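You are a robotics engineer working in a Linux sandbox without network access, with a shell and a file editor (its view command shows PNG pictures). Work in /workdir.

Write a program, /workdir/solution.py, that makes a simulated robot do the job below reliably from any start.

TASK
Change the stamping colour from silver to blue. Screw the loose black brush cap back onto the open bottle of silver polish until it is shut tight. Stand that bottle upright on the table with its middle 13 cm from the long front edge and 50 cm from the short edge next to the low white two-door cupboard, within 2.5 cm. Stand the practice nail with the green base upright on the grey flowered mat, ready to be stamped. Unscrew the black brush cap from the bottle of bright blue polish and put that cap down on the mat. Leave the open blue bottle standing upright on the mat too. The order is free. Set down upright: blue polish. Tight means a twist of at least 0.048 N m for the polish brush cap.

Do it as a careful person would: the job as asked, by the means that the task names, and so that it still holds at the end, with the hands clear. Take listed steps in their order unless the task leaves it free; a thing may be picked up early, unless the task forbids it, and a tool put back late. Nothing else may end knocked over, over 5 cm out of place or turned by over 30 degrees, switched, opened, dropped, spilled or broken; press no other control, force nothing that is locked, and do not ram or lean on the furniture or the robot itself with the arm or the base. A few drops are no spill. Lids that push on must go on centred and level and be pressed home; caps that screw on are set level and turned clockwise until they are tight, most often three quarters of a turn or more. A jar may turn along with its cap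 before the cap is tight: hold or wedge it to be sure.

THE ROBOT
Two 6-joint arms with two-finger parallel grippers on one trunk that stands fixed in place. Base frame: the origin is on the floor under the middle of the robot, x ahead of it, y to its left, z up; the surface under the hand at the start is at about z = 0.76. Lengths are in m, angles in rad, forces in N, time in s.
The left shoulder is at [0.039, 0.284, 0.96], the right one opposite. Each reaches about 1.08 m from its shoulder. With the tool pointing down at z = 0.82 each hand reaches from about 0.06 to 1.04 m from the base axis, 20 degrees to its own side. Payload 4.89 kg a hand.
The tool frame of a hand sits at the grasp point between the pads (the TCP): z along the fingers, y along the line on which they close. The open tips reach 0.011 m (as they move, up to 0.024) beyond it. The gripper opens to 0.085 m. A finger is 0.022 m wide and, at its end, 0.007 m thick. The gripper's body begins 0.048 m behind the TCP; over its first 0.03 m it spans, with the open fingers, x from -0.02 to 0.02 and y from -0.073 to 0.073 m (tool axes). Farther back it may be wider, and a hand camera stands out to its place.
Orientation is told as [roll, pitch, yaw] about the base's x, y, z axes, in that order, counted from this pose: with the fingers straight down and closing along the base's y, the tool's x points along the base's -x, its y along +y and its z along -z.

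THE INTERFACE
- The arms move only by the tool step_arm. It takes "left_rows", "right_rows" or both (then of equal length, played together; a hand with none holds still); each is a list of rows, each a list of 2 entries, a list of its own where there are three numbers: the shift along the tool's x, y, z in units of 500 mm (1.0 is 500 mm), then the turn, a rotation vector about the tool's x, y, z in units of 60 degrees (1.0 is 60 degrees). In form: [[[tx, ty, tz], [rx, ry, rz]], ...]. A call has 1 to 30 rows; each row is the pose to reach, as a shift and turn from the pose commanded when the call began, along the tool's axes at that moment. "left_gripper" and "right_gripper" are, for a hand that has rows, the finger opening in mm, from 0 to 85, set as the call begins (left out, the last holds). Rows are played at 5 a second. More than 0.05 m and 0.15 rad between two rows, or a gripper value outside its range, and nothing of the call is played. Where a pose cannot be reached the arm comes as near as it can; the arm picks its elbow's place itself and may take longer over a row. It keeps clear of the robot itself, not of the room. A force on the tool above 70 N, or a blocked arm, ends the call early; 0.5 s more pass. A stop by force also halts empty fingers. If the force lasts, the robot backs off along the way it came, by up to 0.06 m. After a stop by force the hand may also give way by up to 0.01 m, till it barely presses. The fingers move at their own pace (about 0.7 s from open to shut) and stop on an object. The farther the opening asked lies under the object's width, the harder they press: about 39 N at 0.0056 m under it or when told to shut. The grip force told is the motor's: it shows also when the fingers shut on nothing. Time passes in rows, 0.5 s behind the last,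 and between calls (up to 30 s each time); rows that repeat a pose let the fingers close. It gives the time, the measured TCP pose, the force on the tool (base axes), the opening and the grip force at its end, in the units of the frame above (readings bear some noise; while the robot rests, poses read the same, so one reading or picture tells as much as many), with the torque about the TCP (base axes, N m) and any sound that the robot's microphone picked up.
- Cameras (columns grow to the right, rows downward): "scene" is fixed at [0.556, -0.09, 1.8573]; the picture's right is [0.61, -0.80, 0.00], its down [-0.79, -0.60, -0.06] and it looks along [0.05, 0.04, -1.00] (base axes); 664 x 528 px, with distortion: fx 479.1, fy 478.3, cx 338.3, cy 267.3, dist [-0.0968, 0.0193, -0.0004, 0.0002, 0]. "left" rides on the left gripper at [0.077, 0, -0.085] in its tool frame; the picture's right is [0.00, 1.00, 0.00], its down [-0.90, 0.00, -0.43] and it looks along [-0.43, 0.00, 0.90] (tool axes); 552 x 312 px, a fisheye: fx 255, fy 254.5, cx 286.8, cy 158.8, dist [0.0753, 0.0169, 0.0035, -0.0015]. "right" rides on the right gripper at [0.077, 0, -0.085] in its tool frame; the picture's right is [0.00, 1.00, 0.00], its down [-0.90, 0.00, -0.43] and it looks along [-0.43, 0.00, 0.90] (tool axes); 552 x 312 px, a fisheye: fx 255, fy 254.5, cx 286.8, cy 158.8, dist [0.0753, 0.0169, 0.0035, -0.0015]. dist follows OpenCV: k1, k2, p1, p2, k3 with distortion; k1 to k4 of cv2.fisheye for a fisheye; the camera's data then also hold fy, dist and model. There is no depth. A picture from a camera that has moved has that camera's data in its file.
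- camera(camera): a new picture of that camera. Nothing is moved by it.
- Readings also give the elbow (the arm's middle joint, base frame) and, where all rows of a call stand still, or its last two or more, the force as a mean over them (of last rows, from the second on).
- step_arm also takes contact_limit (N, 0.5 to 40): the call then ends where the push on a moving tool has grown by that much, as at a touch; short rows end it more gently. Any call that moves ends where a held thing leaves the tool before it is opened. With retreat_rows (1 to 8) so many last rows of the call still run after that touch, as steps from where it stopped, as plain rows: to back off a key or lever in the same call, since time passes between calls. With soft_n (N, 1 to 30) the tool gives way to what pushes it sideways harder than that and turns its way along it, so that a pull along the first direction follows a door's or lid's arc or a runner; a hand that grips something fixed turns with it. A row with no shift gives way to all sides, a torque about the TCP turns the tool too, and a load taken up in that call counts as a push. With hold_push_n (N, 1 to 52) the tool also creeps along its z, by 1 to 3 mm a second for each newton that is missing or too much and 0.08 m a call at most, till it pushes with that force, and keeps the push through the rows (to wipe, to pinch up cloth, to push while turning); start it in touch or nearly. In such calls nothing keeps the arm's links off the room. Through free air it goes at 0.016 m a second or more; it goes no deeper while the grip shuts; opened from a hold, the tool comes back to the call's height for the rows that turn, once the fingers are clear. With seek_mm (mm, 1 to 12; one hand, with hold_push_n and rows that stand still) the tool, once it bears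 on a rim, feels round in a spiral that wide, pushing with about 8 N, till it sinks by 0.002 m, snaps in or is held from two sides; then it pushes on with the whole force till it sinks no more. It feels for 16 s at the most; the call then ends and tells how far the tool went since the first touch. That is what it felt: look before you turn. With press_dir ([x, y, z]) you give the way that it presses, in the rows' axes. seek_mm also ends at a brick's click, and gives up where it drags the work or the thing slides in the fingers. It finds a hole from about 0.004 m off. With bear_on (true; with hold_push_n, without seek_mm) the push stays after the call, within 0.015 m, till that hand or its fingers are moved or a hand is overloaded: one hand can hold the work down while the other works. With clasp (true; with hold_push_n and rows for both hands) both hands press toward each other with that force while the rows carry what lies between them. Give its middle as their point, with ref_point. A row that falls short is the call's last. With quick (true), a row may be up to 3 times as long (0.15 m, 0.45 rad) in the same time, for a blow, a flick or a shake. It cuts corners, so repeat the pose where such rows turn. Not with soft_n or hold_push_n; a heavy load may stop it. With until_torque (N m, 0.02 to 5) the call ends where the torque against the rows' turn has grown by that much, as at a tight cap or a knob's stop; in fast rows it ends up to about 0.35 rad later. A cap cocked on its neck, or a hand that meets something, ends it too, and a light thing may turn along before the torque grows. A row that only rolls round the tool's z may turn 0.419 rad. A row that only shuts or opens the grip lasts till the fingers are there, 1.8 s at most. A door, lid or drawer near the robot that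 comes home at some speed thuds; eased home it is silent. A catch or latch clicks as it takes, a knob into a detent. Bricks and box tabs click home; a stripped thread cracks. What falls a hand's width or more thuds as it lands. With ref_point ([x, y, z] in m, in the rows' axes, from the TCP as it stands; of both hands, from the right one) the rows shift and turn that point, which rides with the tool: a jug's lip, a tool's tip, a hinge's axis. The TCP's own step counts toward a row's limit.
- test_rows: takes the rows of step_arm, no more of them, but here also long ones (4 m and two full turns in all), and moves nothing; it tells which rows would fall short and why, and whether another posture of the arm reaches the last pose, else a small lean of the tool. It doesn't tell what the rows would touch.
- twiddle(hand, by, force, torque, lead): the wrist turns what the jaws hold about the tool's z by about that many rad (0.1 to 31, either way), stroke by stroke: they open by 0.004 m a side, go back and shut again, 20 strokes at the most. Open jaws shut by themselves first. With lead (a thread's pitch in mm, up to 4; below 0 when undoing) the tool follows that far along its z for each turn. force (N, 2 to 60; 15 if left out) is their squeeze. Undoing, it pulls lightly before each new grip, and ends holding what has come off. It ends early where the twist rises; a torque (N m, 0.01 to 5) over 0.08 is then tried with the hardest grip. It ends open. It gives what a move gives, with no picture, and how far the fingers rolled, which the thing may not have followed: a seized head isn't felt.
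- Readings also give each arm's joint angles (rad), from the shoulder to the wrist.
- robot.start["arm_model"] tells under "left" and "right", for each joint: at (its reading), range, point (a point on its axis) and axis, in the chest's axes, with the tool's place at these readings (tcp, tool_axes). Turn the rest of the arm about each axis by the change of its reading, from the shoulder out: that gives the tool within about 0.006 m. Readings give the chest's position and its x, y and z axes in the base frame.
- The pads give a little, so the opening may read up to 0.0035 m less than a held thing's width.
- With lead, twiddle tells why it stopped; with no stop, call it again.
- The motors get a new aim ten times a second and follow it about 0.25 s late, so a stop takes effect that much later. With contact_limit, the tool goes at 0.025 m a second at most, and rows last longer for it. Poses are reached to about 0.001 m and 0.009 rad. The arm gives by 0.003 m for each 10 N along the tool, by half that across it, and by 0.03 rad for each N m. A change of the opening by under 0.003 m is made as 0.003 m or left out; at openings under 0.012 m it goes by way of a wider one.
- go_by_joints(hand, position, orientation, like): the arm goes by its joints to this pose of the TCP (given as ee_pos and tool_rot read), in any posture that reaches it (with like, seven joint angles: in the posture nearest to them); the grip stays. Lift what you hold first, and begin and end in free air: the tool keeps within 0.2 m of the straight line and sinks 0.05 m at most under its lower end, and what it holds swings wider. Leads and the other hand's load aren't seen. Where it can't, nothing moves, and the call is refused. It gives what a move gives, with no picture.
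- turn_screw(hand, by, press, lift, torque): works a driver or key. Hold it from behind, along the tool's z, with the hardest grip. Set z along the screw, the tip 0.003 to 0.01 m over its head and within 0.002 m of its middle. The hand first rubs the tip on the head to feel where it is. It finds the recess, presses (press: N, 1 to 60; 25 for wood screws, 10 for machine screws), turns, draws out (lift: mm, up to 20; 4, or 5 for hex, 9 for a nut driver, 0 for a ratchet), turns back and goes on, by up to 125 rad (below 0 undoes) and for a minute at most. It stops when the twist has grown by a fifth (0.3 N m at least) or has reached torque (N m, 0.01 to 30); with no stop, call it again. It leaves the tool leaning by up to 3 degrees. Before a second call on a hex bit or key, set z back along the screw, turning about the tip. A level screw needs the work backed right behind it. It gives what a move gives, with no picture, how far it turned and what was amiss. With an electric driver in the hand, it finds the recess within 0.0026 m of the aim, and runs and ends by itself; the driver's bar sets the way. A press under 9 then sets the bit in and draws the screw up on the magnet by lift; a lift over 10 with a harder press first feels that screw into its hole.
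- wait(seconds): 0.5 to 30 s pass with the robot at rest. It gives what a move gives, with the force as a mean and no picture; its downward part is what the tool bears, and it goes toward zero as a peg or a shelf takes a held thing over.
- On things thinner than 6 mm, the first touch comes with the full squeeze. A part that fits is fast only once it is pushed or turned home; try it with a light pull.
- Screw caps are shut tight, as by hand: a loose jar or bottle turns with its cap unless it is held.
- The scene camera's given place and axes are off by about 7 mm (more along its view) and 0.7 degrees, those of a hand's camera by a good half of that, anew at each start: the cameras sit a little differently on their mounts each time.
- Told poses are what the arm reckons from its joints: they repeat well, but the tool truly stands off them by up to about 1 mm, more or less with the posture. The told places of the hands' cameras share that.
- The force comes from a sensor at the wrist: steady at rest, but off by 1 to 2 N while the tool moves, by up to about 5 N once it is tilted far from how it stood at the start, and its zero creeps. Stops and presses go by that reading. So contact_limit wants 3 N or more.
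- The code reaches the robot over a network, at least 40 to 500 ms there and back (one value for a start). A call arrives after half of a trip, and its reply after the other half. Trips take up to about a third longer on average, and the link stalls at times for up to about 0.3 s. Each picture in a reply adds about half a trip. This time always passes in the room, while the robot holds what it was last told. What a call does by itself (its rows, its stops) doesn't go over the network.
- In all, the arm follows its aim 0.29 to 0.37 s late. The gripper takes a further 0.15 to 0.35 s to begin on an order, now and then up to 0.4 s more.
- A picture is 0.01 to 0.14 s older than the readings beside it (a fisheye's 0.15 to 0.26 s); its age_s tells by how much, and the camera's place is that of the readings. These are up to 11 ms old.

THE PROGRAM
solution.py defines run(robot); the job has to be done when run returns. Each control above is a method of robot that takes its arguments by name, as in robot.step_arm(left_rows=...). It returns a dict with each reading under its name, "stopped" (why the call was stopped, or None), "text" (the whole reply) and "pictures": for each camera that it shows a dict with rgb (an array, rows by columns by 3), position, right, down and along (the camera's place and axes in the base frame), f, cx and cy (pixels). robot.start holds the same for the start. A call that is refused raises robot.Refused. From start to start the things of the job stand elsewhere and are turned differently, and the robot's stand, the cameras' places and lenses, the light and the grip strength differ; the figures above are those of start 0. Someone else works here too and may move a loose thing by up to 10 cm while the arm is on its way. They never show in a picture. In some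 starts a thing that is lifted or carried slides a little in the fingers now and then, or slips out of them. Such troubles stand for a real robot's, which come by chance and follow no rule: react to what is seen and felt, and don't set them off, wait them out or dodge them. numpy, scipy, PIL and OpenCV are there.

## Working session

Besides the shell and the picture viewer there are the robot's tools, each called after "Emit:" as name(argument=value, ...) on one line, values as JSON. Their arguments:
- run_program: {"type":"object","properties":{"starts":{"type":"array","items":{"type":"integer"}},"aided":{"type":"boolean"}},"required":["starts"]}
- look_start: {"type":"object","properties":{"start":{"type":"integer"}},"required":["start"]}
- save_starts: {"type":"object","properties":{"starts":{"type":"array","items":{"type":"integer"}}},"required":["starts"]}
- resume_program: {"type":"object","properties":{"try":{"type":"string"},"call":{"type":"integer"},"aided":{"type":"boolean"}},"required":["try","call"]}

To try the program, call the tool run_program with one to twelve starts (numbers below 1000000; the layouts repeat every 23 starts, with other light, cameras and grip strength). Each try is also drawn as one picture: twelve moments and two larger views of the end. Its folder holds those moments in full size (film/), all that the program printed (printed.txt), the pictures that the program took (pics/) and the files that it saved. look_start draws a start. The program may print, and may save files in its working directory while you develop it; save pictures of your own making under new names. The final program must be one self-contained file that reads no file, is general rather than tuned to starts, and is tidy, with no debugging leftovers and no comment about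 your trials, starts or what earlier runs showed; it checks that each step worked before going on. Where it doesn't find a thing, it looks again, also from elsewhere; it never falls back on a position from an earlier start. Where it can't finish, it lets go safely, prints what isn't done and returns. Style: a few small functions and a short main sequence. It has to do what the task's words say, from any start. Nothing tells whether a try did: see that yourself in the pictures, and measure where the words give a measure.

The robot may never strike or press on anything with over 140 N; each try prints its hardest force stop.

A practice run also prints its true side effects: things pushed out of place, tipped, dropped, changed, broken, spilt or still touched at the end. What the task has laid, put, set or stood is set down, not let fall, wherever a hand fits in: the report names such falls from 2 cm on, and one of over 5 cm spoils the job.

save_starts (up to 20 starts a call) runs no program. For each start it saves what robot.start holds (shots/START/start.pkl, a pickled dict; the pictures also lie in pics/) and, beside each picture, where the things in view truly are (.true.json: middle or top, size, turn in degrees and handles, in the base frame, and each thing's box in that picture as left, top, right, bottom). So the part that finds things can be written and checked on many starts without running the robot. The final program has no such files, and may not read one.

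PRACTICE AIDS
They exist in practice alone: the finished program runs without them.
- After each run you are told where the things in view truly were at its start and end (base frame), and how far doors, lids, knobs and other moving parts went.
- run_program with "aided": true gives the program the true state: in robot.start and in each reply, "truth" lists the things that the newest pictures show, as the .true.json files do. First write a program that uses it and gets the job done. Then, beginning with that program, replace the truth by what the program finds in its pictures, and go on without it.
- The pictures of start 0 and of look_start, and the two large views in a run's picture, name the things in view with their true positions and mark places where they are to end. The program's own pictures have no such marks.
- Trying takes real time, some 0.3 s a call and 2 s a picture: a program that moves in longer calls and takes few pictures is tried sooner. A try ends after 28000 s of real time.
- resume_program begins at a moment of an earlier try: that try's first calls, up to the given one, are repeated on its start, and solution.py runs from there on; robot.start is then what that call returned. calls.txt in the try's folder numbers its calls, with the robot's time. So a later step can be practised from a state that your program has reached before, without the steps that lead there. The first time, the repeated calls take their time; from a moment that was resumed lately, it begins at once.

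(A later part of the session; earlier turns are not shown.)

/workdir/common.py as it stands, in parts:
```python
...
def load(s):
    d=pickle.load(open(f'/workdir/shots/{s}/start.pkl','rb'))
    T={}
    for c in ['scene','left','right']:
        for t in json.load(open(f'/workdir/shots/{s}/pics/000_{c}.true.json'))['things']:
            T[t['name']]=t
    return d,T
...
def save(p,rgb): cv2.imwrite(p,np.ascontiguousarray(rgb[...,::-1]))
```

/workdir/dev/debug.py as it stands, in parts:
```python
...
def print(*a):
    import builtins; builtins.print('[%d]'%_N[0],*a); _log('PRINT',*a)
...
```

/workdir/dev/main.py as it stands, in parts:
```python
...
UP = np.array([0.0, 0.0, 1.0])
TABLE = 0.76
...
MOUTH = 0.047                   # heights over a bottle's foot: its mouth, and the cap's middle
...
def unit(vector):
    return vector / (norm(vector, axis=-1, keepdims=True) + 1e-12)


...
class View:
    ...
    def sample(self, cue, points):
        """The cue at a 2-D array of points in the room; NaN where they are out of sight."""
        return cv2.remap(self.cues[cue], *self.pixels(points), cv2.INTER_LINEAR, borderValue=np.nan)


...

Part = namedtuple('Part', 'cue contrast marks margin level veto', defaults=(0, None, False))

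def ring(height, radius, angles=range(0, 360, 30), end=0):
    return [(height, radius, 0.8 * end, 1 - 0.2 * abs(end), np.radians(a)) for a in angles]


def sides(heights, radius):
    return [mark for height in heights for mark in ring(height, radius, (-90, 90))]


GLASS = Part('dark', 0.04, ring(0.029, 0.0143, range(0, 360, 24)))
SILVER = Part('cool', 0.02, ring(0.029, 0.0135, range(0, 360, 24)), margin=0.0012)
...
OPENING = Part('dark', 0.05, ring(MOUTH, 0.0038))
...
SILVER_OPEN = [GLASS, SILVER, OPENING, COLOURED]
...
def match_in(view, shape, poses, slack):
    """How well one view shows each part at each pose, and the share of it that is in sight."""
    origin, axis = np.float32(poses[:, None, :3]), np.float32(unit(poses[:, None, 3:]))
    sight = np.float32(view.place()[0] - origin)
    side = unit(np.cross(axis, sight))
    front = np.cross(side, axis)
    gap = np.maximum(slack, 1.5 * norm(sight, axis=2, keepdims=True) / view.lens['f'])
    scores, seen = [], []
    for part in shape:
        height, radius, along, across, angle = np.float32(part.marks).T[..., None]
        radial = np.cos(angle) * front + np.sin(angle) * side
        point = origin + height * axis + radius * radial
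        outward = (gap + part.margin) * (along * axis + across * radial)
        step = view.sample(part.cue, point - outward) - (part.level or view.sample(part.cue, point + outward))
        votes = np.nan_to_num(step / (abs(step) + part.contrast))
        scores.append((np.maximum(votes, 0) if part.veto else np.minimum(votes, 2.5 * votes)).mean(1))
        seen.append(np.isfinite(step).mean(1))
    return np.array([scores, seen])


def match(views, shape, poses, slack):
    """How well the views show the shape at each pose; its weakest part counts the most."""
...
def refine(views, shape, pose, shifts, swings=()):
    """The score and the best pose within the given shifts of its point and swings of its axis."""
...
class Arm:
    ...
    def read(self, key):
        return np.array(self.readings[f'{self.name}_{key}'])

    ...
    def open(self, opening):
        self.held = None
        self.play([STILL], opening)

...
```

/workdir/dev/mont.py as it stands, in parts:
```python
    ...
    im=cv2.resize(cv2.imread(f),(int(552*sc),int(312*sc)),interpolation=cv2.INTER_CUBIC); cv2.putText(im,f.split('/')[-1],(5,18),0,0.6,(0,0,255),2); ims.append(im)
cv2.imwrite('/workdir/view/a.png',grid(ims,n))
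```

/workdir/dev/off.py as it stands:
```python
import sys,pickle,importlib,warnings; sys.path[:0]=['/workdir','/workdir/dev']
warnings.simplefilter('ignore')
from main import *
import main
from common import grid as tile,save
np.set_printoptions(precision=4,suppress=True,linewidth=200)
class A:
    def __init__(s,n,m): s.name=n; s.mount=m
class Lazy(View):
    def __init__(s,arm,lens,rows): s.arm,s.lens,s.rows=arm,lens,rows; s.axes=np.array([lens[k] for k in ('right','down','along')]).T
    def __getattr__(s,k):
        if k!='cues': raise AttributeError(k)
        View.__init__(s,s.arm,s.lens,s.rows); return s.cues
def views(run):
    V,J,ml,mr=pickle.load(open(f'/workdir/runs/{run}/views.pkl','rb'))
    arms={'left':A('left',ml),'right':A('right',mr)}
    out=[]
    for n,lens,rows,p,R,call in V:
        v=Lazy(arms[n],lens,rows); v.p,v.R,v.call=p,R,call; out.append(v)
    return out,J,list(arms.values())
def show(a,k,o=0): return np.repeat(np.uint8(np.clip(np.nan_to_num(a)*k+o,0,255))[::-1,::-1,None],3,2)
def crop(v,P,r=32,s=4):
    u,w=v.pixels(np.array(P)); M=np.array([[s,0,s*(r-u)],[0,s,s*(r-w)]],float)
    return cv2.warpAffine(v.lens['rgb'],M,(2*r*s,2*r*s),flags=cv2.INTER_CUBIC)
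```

View /workdir/runs/020_start12/film.png

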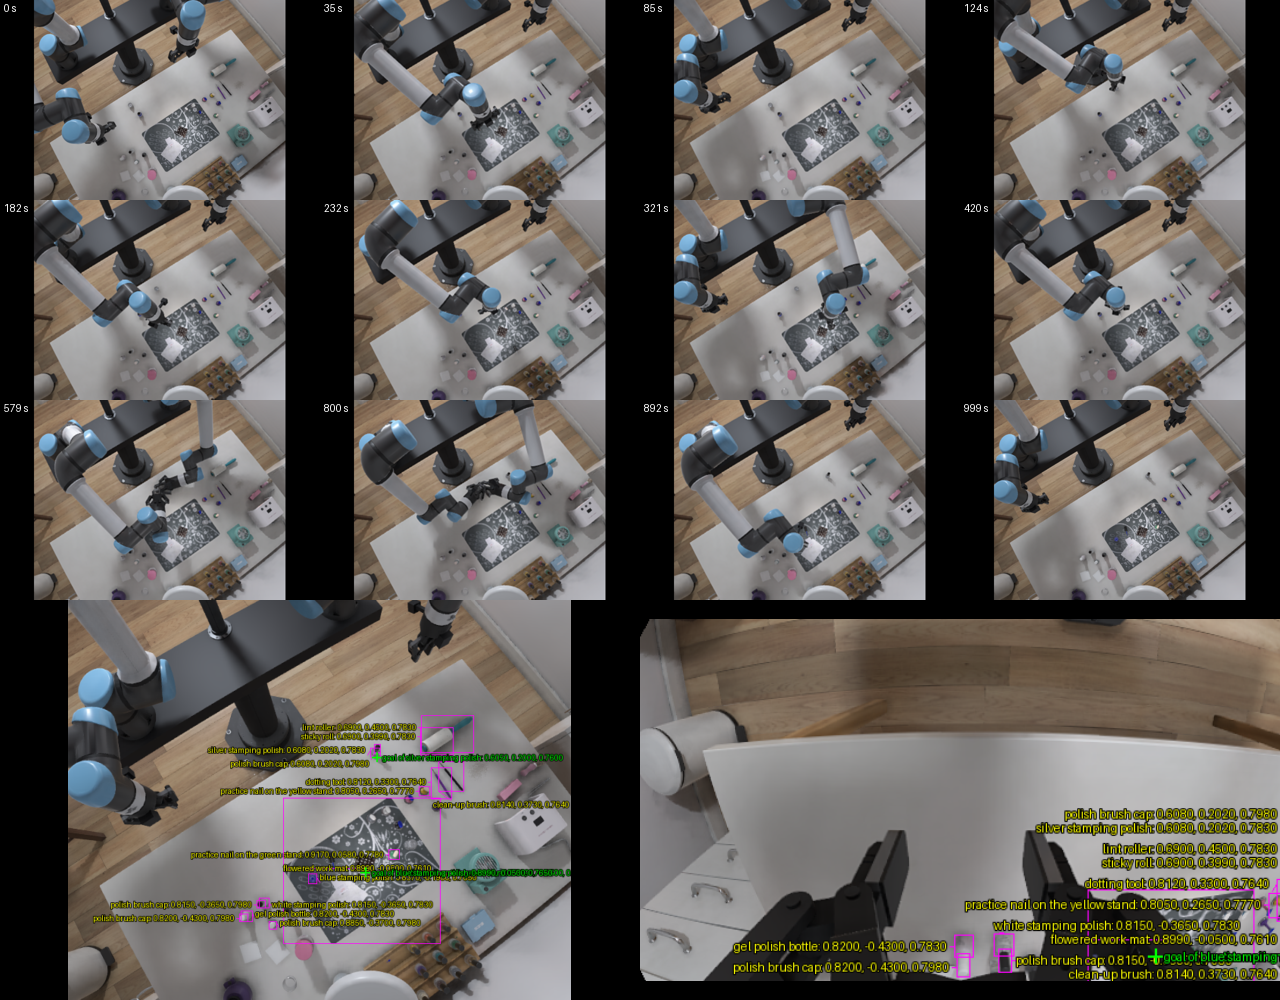

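Emit:
run_program(starts=[16,17,18,19,20,21,22], aided=false)

```text
start 16: the program ran to its end; ended at 856 s after 382 calls; force stops 0; side effects: none; picture: runs/021_start16/film.png
truly, at the start (base frame, m): silver stamping polish middle [0.55, 0.075, 0.783], turned 113.0 degrees; table front strip top [0.655, -0.05, 0.76], turned -90.0 degrees; practice nail on the green stand middle [0.981, 0.206, 0.777], turned -133.0 degrees; flowered work mat middle [0.948, -0.05, 0.761], turned -90.0 degrees; blue stamping polish middle [0.7, -0.2, 0.783], turned -90.0 degrees; sticky roll middle [0.74, 0.399, 0.783], turned to -0.0 degrees (shut 0.0, open 360.0); polish brush cap middle [0.7, -0.2, 0.798], turned -90.0 degrees; lint roller middle [0.74, 0.45, 0.783], turned -90.0 degrees; practice nail on the yellow stand middle [0.855, 0.265, 0.777], turned -68.0 degrees; practice nail on the pink stand middle [0.85, 0.205, 0.777], turned -86.0 degrees; practice nail on the white stand middle [0.84, 0.12, 0.778], turned -95.0 degrees; dotting tool middle [0.862, 0.33, 0.764], turned -4.0 degrees; clean-up brush middle [0.864, 0.373, 0.764], turned 3.0 degrees; practice nail on the grey stand middle [0.833, 0.065, 0.778], turned -78.0 degrees; practice nail on the purple stand middle [0.922, 0.268, 0.777], turned -98.0 degrees; practice nail on the black stand middle [0.9, 0.125, 0.778], turned -104.0 degrees
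truly, at the end (base frame, m): silver stamping polish middle [0.657, 0.201, 0.783], turned 59.0 degrees; table front strip top [0.655, -0.05, 0.76], turned -90.0 degrees; practice nail on the green stand middle [0.96, 0.066, 0.778], turned -84.0 degrees; flowered work mat middle [0.948, -0.05, 0.761], turned -90.0 degrees; blue stamping polish middle [0.875, -0.189, 0.785], turned -67.0 degrees; polish brush cap middle [0.657, 0.201, 0.798], turned -6.0 degrees; sticky roll middle [0.74, 0.399, 0.783], turned to -0.0 degrees (shut 0.0, open 360.0); lint roller middle [0.74, 0.45, 0.783], turned -90.0 degrees; polish brush cap middle [0.865, -0.365, 0.798], turned -101.0 degrees; polish brush cap middle [0.87, -0.43, 0.798], turned -59.0 degrees; white stamping polish middle [0.865, -0.365, 0.783], turned -101.0 degrees
truly, parts that move: sticky roll turns from 0 (shut) to 360 (open) degrees: -0 at the start, -0 to -0 on the way, -0 at the end; jelly stamper head slides from 0 (shut) to 4 (open) mm: -0 at the start, -0 to -0 on the way, -0 at the end; dispenser lid turns from 0 (shut) to 125 (open) degrees: 0 at the start, 0 to 0 on the way, 0 at the end; dryer fan turns from 0 (shut) to 360 (open) degrees: 0 at the start, 0 to 0 on the way, 0 at the end
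[82] shut_silver: the loose cap has slipped from the fingers
[382] Done.

start 17: the program ran to its end; ended at 698 s after 357 calls; force stops 0; side effects: none; picture: runs/021_start17/film.png
truly, at the start (base frame, m): silver stamping polish middle [0.564, 0.055, 0.783], turned -171.0 degrees; table front strip top [0.655, -0.1, 0.76], turned -90.0 degrees; practice nail on the green stand middle [0.965, 0.158, 0.777], turned -90.0 degrees; flowered work mat middle [0.948, -0.1, 0.761], turned -90.0 degrees; blue stamping polish middle [0.7, -0.25, 0.783], turned -90.0 degrees; sticky roll middle [0.74, 0.349, 0.783], turned to -0.0 degrees (shut 0.0, open 360.0); lint roller middle [0.74, 0.4, 0.783], turned -90.0 degrees; practice nail on the yellow stand middle [0.855, 0.215, 0.777], turned -68.0 degrees; practice nail on the pink stand middle [0.85, 0.155, 0.777], turned -86.0 degrees; polish brush cap middle [0.7, -0.25, 0.798], turned -90.0 degrees; dotting tool middle [0.862, 0.28, 0.764], turned -4.0 degrees; clean-up brush middle [0.864, 0.323, 0.764], turned 3.0 degrees; practice nail on the white stand middle [0.84, 0.07, 0.778], turned -95.0 degrees; practice nail on the purple stand middle [0.922, 0.218, 0.777], turned -98.0 degrees; practice nail on the grey stand middle [0.833, 0.015, 0.778], turned -78.0 degrees; practice nail on the black stand middle [0.9, 0.075, 0.778], turned -104.0 degrees
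truly, at the end (base frame, m): silver stamping polish middle [0.658, 0.153, 0.783], turned 136.0 degrees; table front strip top [0.655, -0.1, 0.76], turned -90.0 degrees; practice nail on the green stand middle [0.858, -0.054, 0.778], turned -102.0 degrees; flowered work mat middle [0.948, -0.1, 0.761], turned -90.0 degrees; blue stamping polish middle [0.884, -0.241, 0.785], turned -35.0 degrees; lint roller middle [0.74, 0.4, 0.783], turned -90.0 degrees; sticky roll middle [0.74, 0.349, 0.783], turned to -0.0 degrees (shut 0.0, open 360.0); polish brush cap middle [0.658, 0.153, 0.798], turned -11.0 degrees; polish brush cap middle [0.865, -0.415, 0.798], turned -101.0 degrees; polish brush cap middle [0.87, -0.48, 0.798], turned -59.0 degrees; white stamping polish middle [0.865, -0.415, 0.783], turned -101.0 degrees
truly, parts that move: sticky roll turns from 0 (shut) to 360 (open) degrees: -0 at the start, -0 to -0 on the way, -0 at the end; jelly stamper head slides from 0 (shut) to 4 (open) mm: -0 at the start, -0 to -0 on the way, -0 at the end; dispenser lid turns from 0 (shut) to 125 (open) degrees: 0 at the start, 0 to 0 on the way, 0 at the end; dryer fan turns from 0 (shut) to 360 (open) degrees: 0 at the start, 0 to 0 on the way, 0 at the end
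[357] Done.

start 18: the program ran to its end; ended at 757 s after 347 calls; force stops 0; side effects: none; picture: runs/021_start18/film.png
truly, at the start (base frame, m): silver stamping polish middle [0.461, 0.004, 0.783], turned -79.0 degrees; table front strip top [0.555, -0.05, 0.76], turned -90.0 degrees; practice nail on the green stand middle [0.865, 0.208, 0.777], turned -90.0 degrees; flowered work mat middle [0.848, -0.05, 0.761], turned -90.0 degrees; blue stamping polish middle [0.6, -0.2, 0.783], turned -90.0 degrees; polish brush cap middle [0.6, -0.2, 0.798], turned -90.0 degrees; sticky roll middle [0.64, 0.399, 0.783], turned to -0.0 degrees (shut 0.0, open 360.0); practice nail on the pink stand middle [0.75, 0.205, 0.777], turned -86.0 degrees; practice nail on the yellow stand middle [0.755, 0.265, 0.777], turned -68.0 degrees; lint roller middle [0.64, 0.45, 0.783], turned -90.0 degrees; polish brush cap middle [0.765, -0.365, 0.798], turned -101.0 degrees; practice nail on the white stand middle [0.74, 0.12, 0.778], turned -95.0 degrees; dotting tool middle [0.762, 0.33, 0.764], turned -4.0 degrees; practice nail on the grey stand middle [0.733, 0.065, 0.778], turned -78.0 degrees; polish brush cap middle [0.77, -0.43, 0.798], turned -59.0 degrees; clean-up brush middle [0.764, 0.373, 0.764], turned 3.0 degrees
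truly, at the end (base frame, m): silver stamping polish middle [0.559, 0.202, 0.783], turned -135.0 degrees; table front strip top [0.555, -0.05, 0.76], turned -90.0 degrees; practice nail on the green stand middle [0.806, 0.053, 0.778], turned -41.0 degrees; flowered work mat middle [0.85, -0.054, 0.761], turned -90.0 degrees; blue stamping polish middle [0.781, -0.192, 0.785], turned -73.0 degrees; sticky roll middle [0.64, 0.399, 0.783], turned to -0.0 degrees (shut 0.0, open 360.0); lint roller middle [0.64, 0.45, 0.783], turned -90.0 degrees; polish brush cap middle [0.559, 0.202, 0.798], turned -8.0 degrees; polish brush cap middle [0.765, -0.365, 0.798], turned -101.0 degrees; polish brush cap middle [0.77, -0.43, 0.798], turned -59.0 degrees; white stamping polish middle [0.765, -0.365, 0.783], turned -101.0 degrees; gel polish bottle middle [0.77, -0.43, 0.783], turned -59.0 degrees; clean-up brush middle [0.764, 0.373, 0.764], turned 3.0 degrees; dotting tool middle [0.762, 0.33, 0.764], turned -4.0 degrees; practice nail on the yellow stand middle [0.755, 0.265, 0.777], turned -68.0 degrees; polish brush cap middle [0.835, -0.37, 0.798], turned -73.0 degrees
truly, parts that move: sticky roll turns from 0 (shut) to 360 (open) degrees: -0 at the start, -0 to -0 on the way, -0 at the end; jelly stamper head slides from 0 (shut) to 4 (open) mm: -0 at the start, -0 to -0 on the way, -0 at the end; dispenser lid turns from 0 (shut) to 125 (open) degrees: 0 at the start, 0 to 0 on the way, 0 at the end; dryer fan turns from 0 (shut) to 360 (open) degrees: 0 at the start, 0 to 0 on the way, 0 at the end
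[347] Done.

start 19: the program ran to its end; ended at 1566 s after 921 calls; force stops 0; side effects: none; picture: runs/021_start19/film.png
truly, at the start (base frame, m): silver stamping polish middle [0.782, -0.199, 0.783], turned -119.0 degrees; table front strip top [0.655, -0.05, 0.76], turned -90.0 degrees; practice nail on the green stand middle [0.949, 0.192, 0.777], turned -44.0 degrees; flowered work mat middle [0.948, -0.05, 0.761], turned -90.0 degrees; blue stamping polish middle [0.7, -0.2, 0.783], turned -90.0 degrees; polish brush cap middle [0.7, -0.2, 0.798], turned -90.0 degrees; sticky roll middle [0.74, 0.399, 0.783], turned to -0.0 degrees (shut 0.0, open 360.0); polish brush cap middle [0.865, -0.365, 0.798], turned -101.0 degrees; practice nail on the pink stand middle [0.85, 0.205, 0.777], turned -86.0 degrees; practice nail on the white stand middle [0.84, 0.12, 0.778], turned -95.0 degrees; lint roller middle [0.74, 0.451, 0.783], turned -90.0 degrees; polish brush cap middle [0.87, -0.43, 0.798], turned -59.0 degrees; practice nail on the yellow stand middle [0.855, 0.265, 0.777], turned -68.0 degrees; practice nail on the grey stand middle [0.833, 0.065, 0.778], turned -78.0 degrees; white stamping polish middle [0.865, -0.365, 0.783], turned -101.0 degrees
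truly, at the end (base frame, m): silver stamping polish middle [0.782, -0.199, 0.783], turned -119.0 degrees; table front strip top [0.655, -0.05, 0.76], turned -90.0 degrees; practice nail on the green stand middle [0.963, 0.073, 0.778], turned -67.0 degrees; flowered work mat middle [0.948, -0.05, 0.761], turned -90.0 degrees; blue stamping polish middle [0.88, -0.196, 0.785], turned -49.0 degrees; sticky roll middle [0.74, 0.399, 0.783], turned to -0.0 degrees (shut 0.0, open 360.0); lint roller middle [0.74, 0.451, 0.783], turned -90.0 degrees; polish brush cap middle [0.865, -0.365, 0.798], turned -101.0 degrees; polish brush cap middle [0.87, -0.43, 0.798], turned -59.0 degrees
truly, parts that move: sticky roll turns from 0 (shut) to 360 (open) degrees: -0 at the start, -0 to -0 on the way, -0 at the end; jelly stamper head slides from 0 (shut) to 4 (open) mm: -0 at the start, -0 to 0.1 on the way, -0 at the end; dispenser lid turns from 0 (shut) to 125 (open) degrees: 0 at the start, 0 to 0 on the way, 0 at the end; dryer fan turns from 0 (shut) to 360 (open) degrees: 0 at the start, 0 to 0 on the way, 0 at the end
[102] shut_silver: the silver bottle is not found
[161] shut_silver: the silver bottle is not found
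[219] shut_silver: the silver bottle is not found
[277] shut_silver: the silver bottle is not found
[334] shut_silver: the silver bottle is not found
[393] shut_silver: the silver bottle is not found
[450] place_silver: the silver bottle is not found
[515] place_silver: the silver bottle is not found
[573] place_silver: the silver bottle is not found
[633] place_silver: the silver bottle is not found
[691] place_silver: the silver bottle is not found
[749] place_silver: the silver bottle is not found
[921] Not done: screwing the cap onto the silver bottle; standing the silver bottle in its place

start 20: the program ran to its end; ended at 738 s after 350 calls; force stops 0; side effects: none; picture: runs/021_start20/film.png
truly, at the start (base frame, m): silver stamping polish middle [0.548, 0.112, 0.783], turned 133.0 degrees; table front strip top [0.605, -0.1, 0.76], turned -90.0 degrees; practice nail on the green stand middle [0.901, 0.149, 0.777], turned 29.0 degrees; flowered work mat middle [0.898, -0.1, 0.761], turned -90.0 degrees; blue stamping polish middle [0.65, -0.25, 0.783], turned -90.0 degrees; polish brush cap middle [0.65, -0.25, 0.798], turned -90.0 degrees; sticky roll middle [0.69, 0.349, 0.783], turned to -0.0 degrees (shut 0.0, open 360.0); practice nail on the pink stand middle [0.8, 0.155, 0.777], turned -86.0 degrees; practice nail on the yellow stand middle [0.805, 0.215, 0.777], turned -68.0 degrees; practice nail on the white stand middle [0.79, 0.07, 0.778], turned -95.0 degrees; practice nail on the grey stand middle [0.783, 0.015, 0.778], turned -78.0 degrees; lint roller middle [0.69, 0.4, 0.783], turned -90.0 degrees; dotting tool middle [0.812, 0.28, 0.764], turned -4.0 degrees; practice nail on the black stand middle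 [0.85, 0.075, 0.778], turned -104.0 degrees; practice nail on the purple stand middle [0.872, 0.218, 0.777], turned -98.0 degrees; clean-up brush middle [0.814, 0.323, 0.764], turned 3.0 degrees
truly, at the end (base frame, m): silver stamping polish middle [0.608, 0.153, 0.783], turned 161.0 degrees; table front strip top [0.605, -0.1, 0.76], turned -90.0 degrees; practice nail on the green stand middle [0.917, 0.003, 0.778], turned 20.0 degrees; flowered work mat middle [0.898, -0.1, 0.761], turned -90.0 degrees; blue stamping polish middle [0.816, -0.244, 0.785], turned -67.0 degrees; lint roller middle [0.69, 0.4, 0.783], turned -90.0 degrees; sticky roll middle [0.69, 0.349, 0.783], turned to -0.0 degrees (shut 0.0, open 360.0); polish brush cap middle [0.608, 0.153, 0.798], turned -8.0 degrees; polish brush cap middle [0.815, -0.415, 0.798], turned -101.0 degrees; polish brush cap middle [0.82, -0.48, 0.798], turned -59.0 degrees; white stamping polish middle [0.815, -0.415, 0.783], turned -101.0 degrees; gel polish bottle middle [0.82, -0.48, 0.783], turned -59.0 degrees; clean-up brush middle [0.814, 0.323, 0.764], turned 3.0 degrees; polish brush cap middle [0.875, -0.36, 0.798], turned -87.0 degrees; dotting tool middle [0.812, 0.28, 0.764], turned -4.0 degrees; polish brush cap middle [0.885, -0.42, 0.798], turned -73.0 degrees
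truly, parts that move: sticky roll turns from 0 (shut) to 360 (open) degrees: -0 at the start, -0 to -0 on the way, -0 at the end; jelly stamper head slides from 0 (shut) to 4 (open) mm: -0 at the start, -0 to -0 on the way, -0 at the end; dispenser lid turns from 0 (shut) to 125 (open) degrees: 0 at the start, 0 to 0 on the way, 0 at the end; dryer fan turns from 0 (shut) to 360 (open) degrees: 0 at the start, 0 to 0 on the way, 0 at the end
[350] Done.

start 21: the program ran to its end; ended at 773 s after 380 calls; force stops 0; side effects: none; picture: runs/021_start21/film.png
truly, at the start (base frame, m): silver stamping polish middle [0.496, 0.077, 0.783], turned -146.0 degrees; table front strip top [0.605, -0.1, 0.76], turned -90.0 degrees; practice nail on the green stand middle [0.924, 0.177, 0.777], turned 103.0 degrees; flowered work mat middle [0.898, -0.1, 0.761], turned -90.0 degrees; blue stamping polish middle [0.65, -0.25, 0.783], turned -90.0 degrees; polish brush cap middle [0.65, -0.25, 0.798], turned -90.0 degrees; sticky roll middle [0.69, 0.349, 0.783], turned to -0.0 degrees (shut 0.0, open 360.0); practice nail on the yellow stand middle [0.805, 0.215, 0.777], turned -68.0 degrees; practice nail on the pink stand middle [0.8, 0.155, 0.777], turned -86.0 degrees; practice nail on the white stand middle [0.79, 0.07, 0.778], turned -95.0 degrees; lint roller middle [0.69, 0.4, 0.783], turned -90.0 degrees; dotting tool middle [0.812, 0.28, 0.764], turned -4.0 degrees; clean-up brush middle [0.814, 0.323, 0.764], turned 3.0 degrees; practice nail on the purple stand middle [0.872, 0.218, 0.777], turned -98.0 degrees; practice nail on the grey stand middle [0.783, 0.015, 0.778], turned -78.0 degrees; practice nail on the black stand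 middle [0.85, 0.075, 0.778], turned -104.0 degrees
truly, at the end (base frame, m): silver stamping polish middle [0.606, 0.152, 0.783], turned 162.0 degrees; table front strip top [0.605, -0.1, 0.76], turned -90.0 degrees; practice nail on the green stand middle [0.865, 0.01, 0.778], turned 46.0 degrees; flowered work mat middle [0.898, -0.099, 0.761], turned -90.0 degrees; blue stamping polish middle [0.825, -0.244, 0.785], turned -75.0 degrees; lint roller middle [0.69, 0.4, 0.783], turned -90.0 degrees; sticky roll middle [0.69, 0.349, 0.783], turned to -0.0 degrees (shut 0.0, open 360.0); polish brush cap middle [0.606, 0.152, 0.798], turned -9.0 degrees; polish brush cap middle [0.815, -0.415, 0.798], turned -101.0 degrees; polish brush cap middle [0.82, -0.48, 0.798], turned -59.0 degrees; white stamping polish middle [0.815, -0.415, 0.783], turned -101.0 degrees; gel polish bottle middle [0.82, -0.48, 0.783], turned -59.0 degrees; clean-up brush middle [0.814, 0.323, 0.764], turned 3.0 degrees; dotting tool middle [0.812, 0.28, 0.764], turned -4.0 degrees; polish brush cap middle [0.875, -0.36, 0.798], turned -87.0 degrees; polish brush cap middle [0.885, -0.42, 0.798], turned -73.0 degrees
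truly, parts that move: sticky roll turns from 0 (shut) to 360 (open) degrees: -0 at the start, -0 to -0 on the way, -0 at the end; jelly stamper head slides from 0 (shut) to 4 (open) mm: -0 at the start, -0 to -0 on the way, -0 at the end; dispenser lid turns from 0 (shut) to 125 (open) degrees: 0 at the start, 0 to 0 on the way, 0 at the end; dryer fan turns from 0 (shut) to 360 (open) degrees: 0 at the start, 0 to 0 on the way, 0 at the end
[327] place_nail: the green nail has slipped from the fingers
[380] Done.

start 22: the program ran to its end; ended at 832 s after 356 calls; force stops 0; side effects: none; picture: runs/021_start22/film.png
truly, at the start (base frame, m): silver stamping polish middle [0.599, 0.064, 0.783], turned -154.0 degrees; table front strip top [0.555, -0.05, 0.76], turned -90.0 degrees; practice nail on the green stand middle [0.868, 0.192, 0.777], turned -41.0 degrees; flowered work mat middle [0.848, -0.05, 0.761], turned -90.0 degrees; blue stamping polish middle [0.6, -0.2, 0.783], turned -90.0 degrees; polish brush cap middle [0.765, -0.365, 0.798], turned -101.0 degrees; polish brush cap middle [0.77, -0.43, 0.798], turned -59.0 degrees; sticky roll middle [0.64, 0.399, 0.783], turned to -0.0 degrees (shut 0.0, open 360.0); polish brush cap middle [0.825, -0.31, 0.798], turned -87.0 degrees; polish brush cap middle [0.835, -0.37, 0.798], turned -73.0 degrees; white stamping polish middle [0.765, -0.365, 0.783], turned -101.0 degrees; polish brush cap middle [0.6, -0.2, 0.798], turned -90.0 degrees; gel polish bottle middle [0.77, -0.43, 0.783], turned -59.0 degrees; lint roller middle [0.64, 0.45, 0.783], turned -90.0 degrees; practice nail on the yellow stand middle [0.755, 0.265, 0.777], turned -68.0 degrees; practice nail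 on the pink stand middle [0.75, 0.205, 0.777], turned -86.0 degrees
truly, at the end (base frame, m): silver stamping polish middle [0.559, 0.201, 0.783], turned -124.0 degrees; table front strip top [0.555, -0.05, 0.76], turned -90.0 degrees; practice nail on the green stand middle [0.866, 0.057, 0.778], turned -20.0 degrees; flowered work mat middle [0.848, -0.05, 0.761], turned -90.0 degrees; blue stamping polish middle [0.782, -0.193, 0.785], turned -79.0 degrees; sticky roll middle [0.64, 0.399, 0.783], turned to -0.0 degrees (shut 0.0, open 360.0); lint roller middle [0.64, 0.45, 0.783], turned -90.0 degrees; polish brush cap middle [0.559, 0.201, 0.798], turned -10.0 degrees; polish brush cap middle [0.765, -0.365, 0.798], turned -101.0 degrees; polish brush cap middle [0.77, -0.43, 0.798], turned -59.0 degrees; white stamping polish middle [0.765, -0.365, 0.783], turned -101.0 degrees; gel polish bottle middle [0.77, -0.43, 0.783], turned -59.0 degrees; clean-up brush middle [0.764, 0.373, 0.764], turned 3.0 degrees; dotting tool middle [0.762, 0.33, 0.764], turned -4.0 degrees; practice nail on the yellow stand middle [0.755, 0.265, 0.777], turned -68.0 degrees; polish brush cap middle [0.835, -0.37, 0.798], turned -73.0 degrees
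truly, parts that move: sticky roll turns from 0 (shut) to 360 (open) degrees: -0 at the start, -0 to -0 on the way, -0 at the end; jelly stamper head slides from 0 (shut) to 4 (open) mm: -0 at the start, -0 to -0 on the way, -0 at the end; dispenser lid turns from 0 (shut) to 125 (open) degrees: 0 at the start, 0 to 0 on the way, 0 at the end; dryer fan turns from 0 (shut) to 360 (open) degrees: 0 at the start, 0 to 0 on the way, 0 at the end
[356] Done.
```

```bash
cd /workdir && grep "search\|PRINT" runs/021_start19/log.txt | head -24 | cut -c1-150; cat > /tmp/c.py <<'E'
import sys; sys.path.insert(0,'/workdir/dev')
from off import *
V,J,arms=views('021_start19')
P=np.array([0.782,-0.199,0.76]); ims=[]
for i,v in enumerate(V[:45]):
    if np.isfinite(v.sample('dark',(P+[0,0,.02])[None,None]))[0,0]:
        pose=np.r_[P,UP][None]
        s=match_in(v,SILVER_OPEN,pose,0.001)[0,:,0]
        im=crop(v,P+[0,0,.025],36,3); cv2.putText(im,str(i),(2,14),0,0.5,(255,0,0),1); ims.append(im); print(i,s.round(2))
save('/workdir/view/a.png',tile(ims[:18],6))
E
timeout 300 python /tmp/c.py
```

```text
[39] search silver bottle v0 n17 0.148 [0.7344 0.3359]  2nd 0.067 [0.76 0.38]
[39] search blue bottle v0 n17 0.575 [ 0.7015 -0.1993]  2nd 0.264 [ 0.92 -0.31]
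[39] search green nail v0 n17 0.571 [0.9513 0.1924]  2nd 0.332 [0.86 0.35]
[39] search loose cap v0 n17 0.583 [ 0.9284 -0.0711] az 24 2nd 0.446 [0.89 0.13]
[45] search silver bottle v17 n3 0.091 [0.738  0.3445]  2nd -0.008 [0.71 0.37]
[51] search silver bottle v20 n3 0.156 [0.7311 0.3467]  2nd 0.144 [0.84 0.21]
[57] search silver bottle v23 n3 0.102 [0.7369 0.3474]  2nd -0.029 [0.71 0.36]
[83] search silver bottle v26 n12 0.212 [0.8125 0.2727]  2nd 0.200 [0.81 0.31]
[89] search silver bottle v38 n3 -0.035 [0.7841 0.2463]  2nd -0.043 [0.79 0.27]
[95] search silver bottle v41 n3 -0.015 [0.7845 0.2818]  2nd -0.069 [0.81 0.33]
[102] search silver bottle v44 n3 0.088 [ 0.8129 -0.1592]  2nd 0.074 [ 0.77 -0.2 ]
[102] PRINT shut_silver: the silver bottle is not found
[109] search silver bottle v47 n3 0.091 [0.7364 0.3461]  2nd -0.019 [0.71 0.36]
[115] search silver bottle v50 n3 0.115 [0.7306 0.3458]  2nd 0.091 [0.84 0.21]
[141] search silver bottle v53 n12 0.218 [0.8087 0.3112]  2nd 0.201 [ 0.79 -0.17]
[147] search silver bottle v65 n3 -0.027 [0.8324 0.2917]  2nd -0.052 [0.79 0.29]
[154] search silver bottle v68 n3 0.247 [ 0.7832 -0.198 ]  2nd 0.095 [ 0.81 -0.16]
[161] search silver bottle v71 n3 -0.032 [0.7889 0.2436]  2nd -0.058 [0.84 0.25]
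[161] PRINT shut_silver: the silver bottle is not found
[167] search silver bottle v74 n3 0.095 [0.7371 0.3453]  2nd -0.037 [0.71 0.35]
[173] search silver bottle v77 n3 0.104 [0.7207 0.3464]  2nd 0.085 [0.84 0.21]
[199] search silver bottle v80 n12 0.209 [ 0.7914 -0.1733]  2nd 0.209 [0.8  0.28]
[206] search silver bottle v92 n3 0.090 [ 0.7713 -0.197 ]  2nd 0.086 [ 0.81 -0.16]
[213] search silver bottle v95 n3 -0.047 [0.8002 0.2542]  2nd -0.048 [0.77 0.25]
3 [-0.76 -0.18  0.84  0.  ]
4 [-0.52 -0.09  0.72  0.  ]
5 [-0.44  0.07  0.91  0.  ]
8 [-1.01 -0.19  0.24  0.  ]
9 [-0.77  0.15  0.61  0.  ]
10 [-0.43  0.31  0.59  0.  ]
11 [0.19 0.32 0.9  0.  ]
13 [0.   0.48 0.54 0.  ]
15 [-0.03  0.41  0.81  0.  ]
21 [ 0.14 -0.04  0.62  0.  ]
27 [-1.91 -0.79  0.67  0.  ]
28 [-1.88 -0.78  0.81  0.  ]
29 [-1.5  -0.54  0.3   0.  ]
30 [-1.51 -0.45  0.56  0.  ]
31 [-1.18 -0.12  0.37  0.  ]
33 [-0.87  0.13  0.61  0.  ]
35 [-0.79 -0.12  0.81  0.  ]
37 [-0.56 -0.21  0.84  0.  ]
44 [-0.19  0.64  0.8   0.  ]
```

View /workdir/view/a.png

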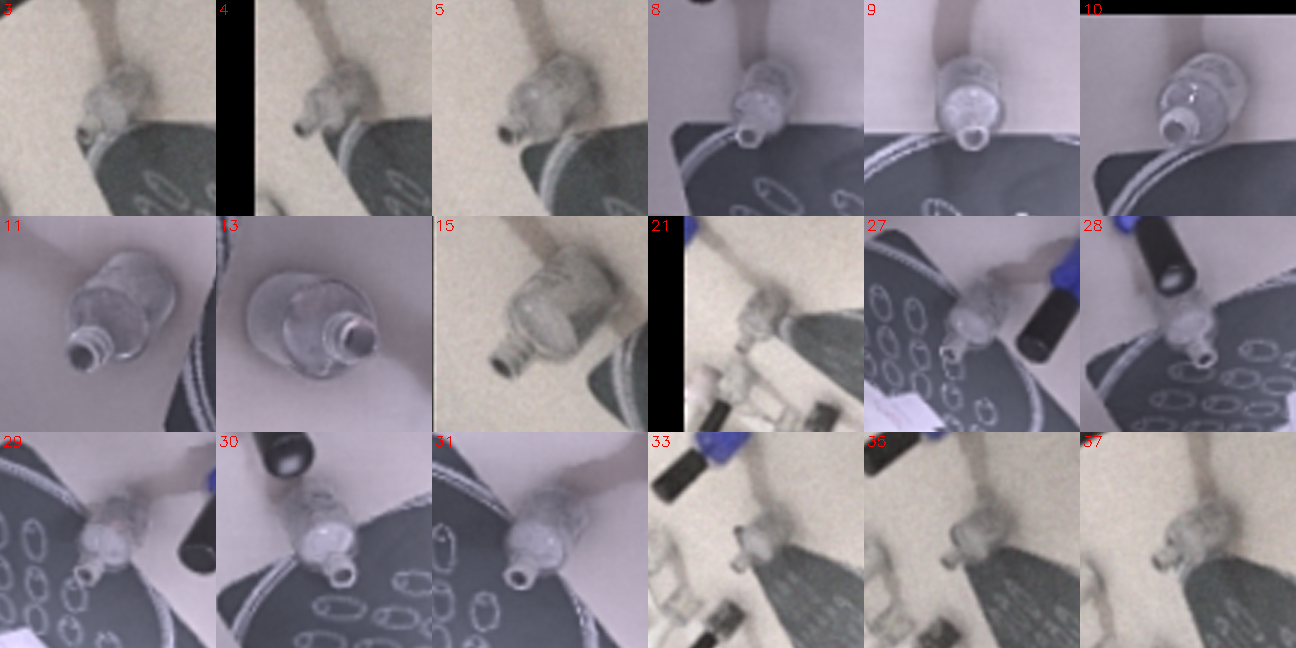

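```bash
cd /workdir && cat > dev/silver_ds.py <<'E'
"""cases for the open silver bottle: (label, run, view indices, low, high, true xy or None)"""
import sys,re,glob,os,json,pickle; sys.path.insert(0,'/workdir/dev')
from off import *
from common import load
def cases(pattern='0(18|19|2[1-9])_'):
    out=[]
    for r in sorted(os.listdir('/workdir/runs')):
        if not re.match(pattern,r) or not os.path.exists(f'/workdir/runs/{r}/views.pkl'): continue
        n=int(r.split('start')[1])%23
        try: T=np.array(load(n)[1]['silver stamping polish']['centre'][:2])
        except Exception as e: print('no truth',r); continue
        k=0
        for l in open(f'/workdir/runs/{r}/log.txt'):
            if '>> hold' in l: break
            m=re.match(r'\[(\d+)\] search silver bottle v(\d+) n(\d+) ([-\d.]+) \[([^\]]*)\]',l)
            if not m: continue
            a,c,s,xy=int(m[2]),int(m[3]),float(m[4]),np.array(m[5].split(),float)
            k+=1
            if k>26: break
            if c>3: out.append(('wide',r,a,c,xy,T))
            elif s>0.42: out.append(('close',r,a,c,xy,xy))
            else: out.append(('close',r,a,c,xy,T if np.hypot(*(xy-T))<0.06 else None))
    return out
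if __name__=='__main__':
    C=cases(); pickle.dump(C,open('/tmp/sc.pkl','wb')); print(len(C))
    for c in C:
        if 'start19' in c[1] or c[5] is None: print(c)
E
timeout 300 python dev/silver_ds.py; ls shots; python - <<'E'
import sys; sys.path.insert(0,'/workdir')
from common import load
for n in range(23):
    T=load(n)[1]; m=T['flowered work mat']['centre']; s=T.get('silver stamping polish',{}).get('centre')
    print(n,m[:2],s and s[:2], s and round(m[0]-.1425-s[0],3))
E
```

```text
91
('close', '018_start3', 17, 3, array([0.6874, 0.3943]), None)
('close', '018_start3', 20, 3, array([0.7544, 0.2569]), None)
('close', '018_start7', 17, 3, array([0.6368, 0.3932]), None)
('close', '018_start7', 20, 3, array([0.6318, 0.3947]), None)
('close', '018_start7', 23, 3, array([0.6362, 0.3941]), None)
('wide', '021_start19', 0, 17, array([0.7344, 0.3359]), array([ 0.782, -0.199]))
('close', '021_start19', 17, 3, array([0.738 , 0.3445]), None)
('close', '021_start19', 20, 3, array([0.7311, 0.3467]), None)
('close', '021_start19', 23, 3, array([0.7369, 0.3474]), None)
('wide', '021_start19', 26, 12, array([0.8125, 0.2727]), array([ 0.782, -0.199]))
('close', '021_start19', 38, 3, array([0.7841, 0.2463]), None)
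('close', '021_start19', 41, 3, array([0.7845, 0.2818]), None)
('close', '021_start19', 44, 3, array([ 0.8129, -0.1592]), array([ 0.782, -0.199]))
('close', '021_start19', 47, 3, array([0.7364, 0.3461]), None)
('close', '021_start19', 50, 3, array([0.7306, 0.3458]), None)
('wide', '021_start19', 53, 12, array([0.8087, 0.3112]), array([ 0.782, -0.199]))
('close', '021_start19', 65, 3, array([0.8324, 0.2917]), None)
('close', '021_start19', 68, 3, array([ 0.7832, -0.198 ]), array([ 0.782, -0.199]))
('close', '021_start19', 71, 3, array([0.7889, 0.2436]), None)
('close', '021_start19', 74, 3, array([0.7371, 0.3453]), None)
('close', '021_start19', 77, 3, array([0.7207, 0.3464]), None)
('wide', '021_start19', 80, 12, array([ 0.7914, -0.1733]), array([ 0.782, -0.199]))
('close', '021_start19', 92, 3, array([ 0.7713, -0.197 ]), array([ 0.782, -0.199]))
('close', '021_start19', 95, 3, array([0.8002, 0.2542]), None)
('close', '021_start19', 98, 3, array([0.7366, 0.3457]), None)
('close', '021_start19', 101, 3, array([0.7369, 0.3456]), None)
('close', '021_start19', 104, 3, array([0.8434, 0.2094]), None)
('wide', '021_start19', 107, 12, array([0.7276, 0.3204]), array([ 0.782, -0.199]))
('close', '021_start19', 119, 3, array([0.7379, 0.3451]), None)
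('close', '021_start19', 122, 3, array([ 0.8139, -0.1593]), array([ 0.782, -0.199]))
('close', '021_start19', 125, 3, array([0.7222, 0.3454]), None)
0
1
10
11
12
13
14
15
16
17
18
19
2
20
21
22
3
4
5
6
7
8
9
0 [0.898, -0.05] [0.531, -0.203] 0.225
1 [0.948, -0.1] [0.725, -0.004] 0.081
2 [0.948, -0.1] [0.671, 0.042] 0.134
3 [0.898, 0.0] [0.572, 0.232] 0.184
4 [0.848, -0.1] [0.461, 0.043] 0.244
5 [0.948, -0.05] [0.564, -0.139] 0.242
6 [0.898, 0.0] [0.576, 0.198] 0.18
7 [0.848, 0.0] [0.543, -0.195] 0.162
8 [0.898, -0.1] [0.542, 0.045] 0.214
9 [0.948, -0.05] [0.605, -0.048] 0.201
10 [0.898, -0.1] [0.571, 0.1] 0.185
11 [0.848, 0.0] [0.597, 0.197] 0.109
12 [0.898, -0.05] [0.566, -0.219] 0.19
13 [0.948, -0.05] [0.564, -0.182] 0.242
14 [0.898, -0.05] [0.577, -0.112] 0.179
15 [0.948, -0.1] [0.747, 0.137] 0.058
16 [0.948, -0.05] [0.55, 0.075] 0.255
17 [0.948, -0.1] [0.564, 0.055] 0.242
18 [0.848, -0.05] [0.461, 0.004] 0.244
19 [0.948, -0.05] [0.782, -0.199] 0.023
20 [0.898, -0.1] [0.548, 0.112] 0.208
21 [0.898, -0.1] [0.496, 0.077] 0.26
22 [0.848, -0.05] [0.599, 0.064] 0.107
```

```bash
cd /workdir && python - <<'E'
p='dev/main.py'; s=open(p).read()
def rep(a,b):
    global s
    assert s.count(a)==1,(s.count(a),a)
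    s=s.replace(a,b)
rep("""Part = namedtuple('Part', 'cue contrast marks margin level veto', defaults=(0, None, False))""",
"""Part = namedtuple('Part', 'cue contrast marks margin level veto either_way', defaults=(0, None, False, False))""")
rep("""        votes = np.nan_to_num(step / (abs(step) + part.contrast))
""","""        lengthwise = 0
        if part.either_way:
            tangent = np.cross(outward, unit(sight))
            step, lengthwise = abs(step), abs(view.sample(part.cue, point - tangent) - view.sample(part.cue, point + tangent))
        votes = np.nan_to_num((step - lengthwise) / (abs(step) + lengthwise + part.contrast))
""")
open(p,'w').write(s)
E
cat > /tmp/e.py <<'E'
import sys,pickle; sys.path.insert(0,'/workdir/dev')
from off import *
C=pickle.load(open('/tmp/sc.pkl','rb'))
E=lambda m,c=0.04,cue='dark',mg=0: Part(cue,c,m,margin=mg,either_way=True)
parts={'GL':GLASS,'SI':SILVER,'OP':OPENING,
 'shF':E(ring(.029,.0143,range(90,271,20))),'shN':E(ring(.029,.0143,range(-80,81,20))),
 'sh31':E(ring(.031,.0135,range(90,271,20))),'sh27':E(ring(.027,.0143,range(90,271,20))),
 'side':E(sides((.004,.01,.016,.022),.0143)),'foot':E(ring(.001,.0138,range(-75,76,25))),
 'rimF':E(ring(.047,.006,range(90,271,30))),'rimN':E(ring(.047,.006,range(-60,61,30))),'neck':E(sides((.037,.04,.043),.006)),
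 'OPe':E(ring(MOUTH,.0038)),'OP3':Part('dark',.05,ring(MOUTH,.0035)),'OP42':Part('dark',.05,ring(MOUTH,.0042))}
print(' '*26+' '.join('%5s'%k for k in parts))
last=None; R={'wide':[],'close':[]}
for kind,r,a,c,xy,T in C:
    if T is None: continue
    if r!=last: V,J,_=views(r); last=r; n=0
    n+=1
    if n>2 and 'start19' not in r: continue
    vs=V[a:a+c]
    s,p=refine(vs,[OPENING,E(ring(.029,.0143,range(0,360,24)))],np.r_[T,TABLE,UP],0.003*np.eye(3)[:2])
    x=[match(vs,[q],p[None],0.0003)[0] for q in parts.values()]; R[kind].append(x)
    if 'start19' in r: print('%-6s%-14s%4d '%(kind,r,a),' '.join('%5.2f'%v for v in x),(p[:2]-T)*1000,flush=True)
for k in R:
    for q in (0,10,50): print('%-20s%4d '%(k,q),' '.join('%5.2f'%v for v in np.percentile(R[k],q,axis=0)))
E
timeout 560 python /tmp/e.py
```

```text
                             GL    SI    OP   shF   shN  sh31  sh27  side  foot  rimF  rimN  neck   OPe   OP3  OP42
wide  021_start19      0  -0.43  0.13  0.71  0.07  0.18  0.02  0.15  0.12  0.18  0.31  0.22  0.12  0.25  0.79  0.59 [0.2272 0.2064]
wide  021_start19     26  -1.40 -0.47  0.75  0.12  0.32  0.08  0.18  0.21 -0.06  0.42  0.20  0.32  0.35  0.80  0.59 [1.3911 0.8397]
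close 021_start19     44  -0.07  0.53  0.51  0.33  0.08  0.31  0.36  0.12  0.30  0.28  0.34  0.25 -0.06  0.59  0.32 [0.4272 1.2563]
wide  021_start19     53  -1.26 -0.44  0.80  0.07  0.32  0.08  0.11  0.16 -0.02  0.43  0.13  0.25  0.34  0.82  0.63 [0.2491 0.0927]
close 021_start19     68  -0.11  0.57  0.65  0.42  0.23  0.50  0.46  0.14  0.20  0.35  0.26  0.44  0.09  0.68  0.34 [-0.3488  0.6735]
wide  021_start19     80  -1.37 -0.50  0.69  0.11  0.31  0.05  0.17  0.21 -0.06  0.42  0.17  0.33  0.23  0.76  0.50 [1.2484 0.882 ]
close 021_start19     92   0.14  0.45  0.34  0.45  0.09  0.40  0.46  0.18  0.40  0.02  0.02  0.06  0.13  0.46  0.16 [1.093  0.2344]
wide  021_start19    107  -1.40 -0.48  0.73  0.11  0.37  0.09  0.14  0.13 -0.09  0.42  0.19  0.34  0.24  0.79  0.52 [0.5991 0.7322]
close 021_start19    122   0.06  0.51  0.61  0.38  0.12  0.35  0.37  0.13  0.32  0.28  0.03  0.35  0.10  0.70  0.41 [0.4761 1.511 ]
wide                   0  -1.40 -0.50  0.69  0.07 -0.01 -0.01  0.05  0.06 -0.09  0.31  0.00 -0.45  0.21  0.64  0.50
wide                  10  -1.34 -0.46  0.70  0.09  0.08  0.05  0.08  0.10 -0.04  0.33  0.10 -0.24  0.23  0.72  0.59
wide                  50   0.08  0.48  0.81  0.22  0.24  0.14  0.22  0.20  0.18  0.42  0.21  0.05  0.35  0.83  0.79
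close                  0  -0.11  0.44  0.34  0.33  0.03  0.28  0.29 -0.09  0.06  0.01 -0.26 -0.19 -0.06  0.46  0.16
close                 10  -0.06  0.52  0.53  0.35  0.09  0.31  0.37  0.02  0.18  0.06 -0.11  0.10  0.09  0.58  0.35
close                 50   0.43  0.60  0.67  0.47  0.19  0.40  0.46  0.11  0.26  0.20  0.05  0.31  0.32  0.73  0.54
```

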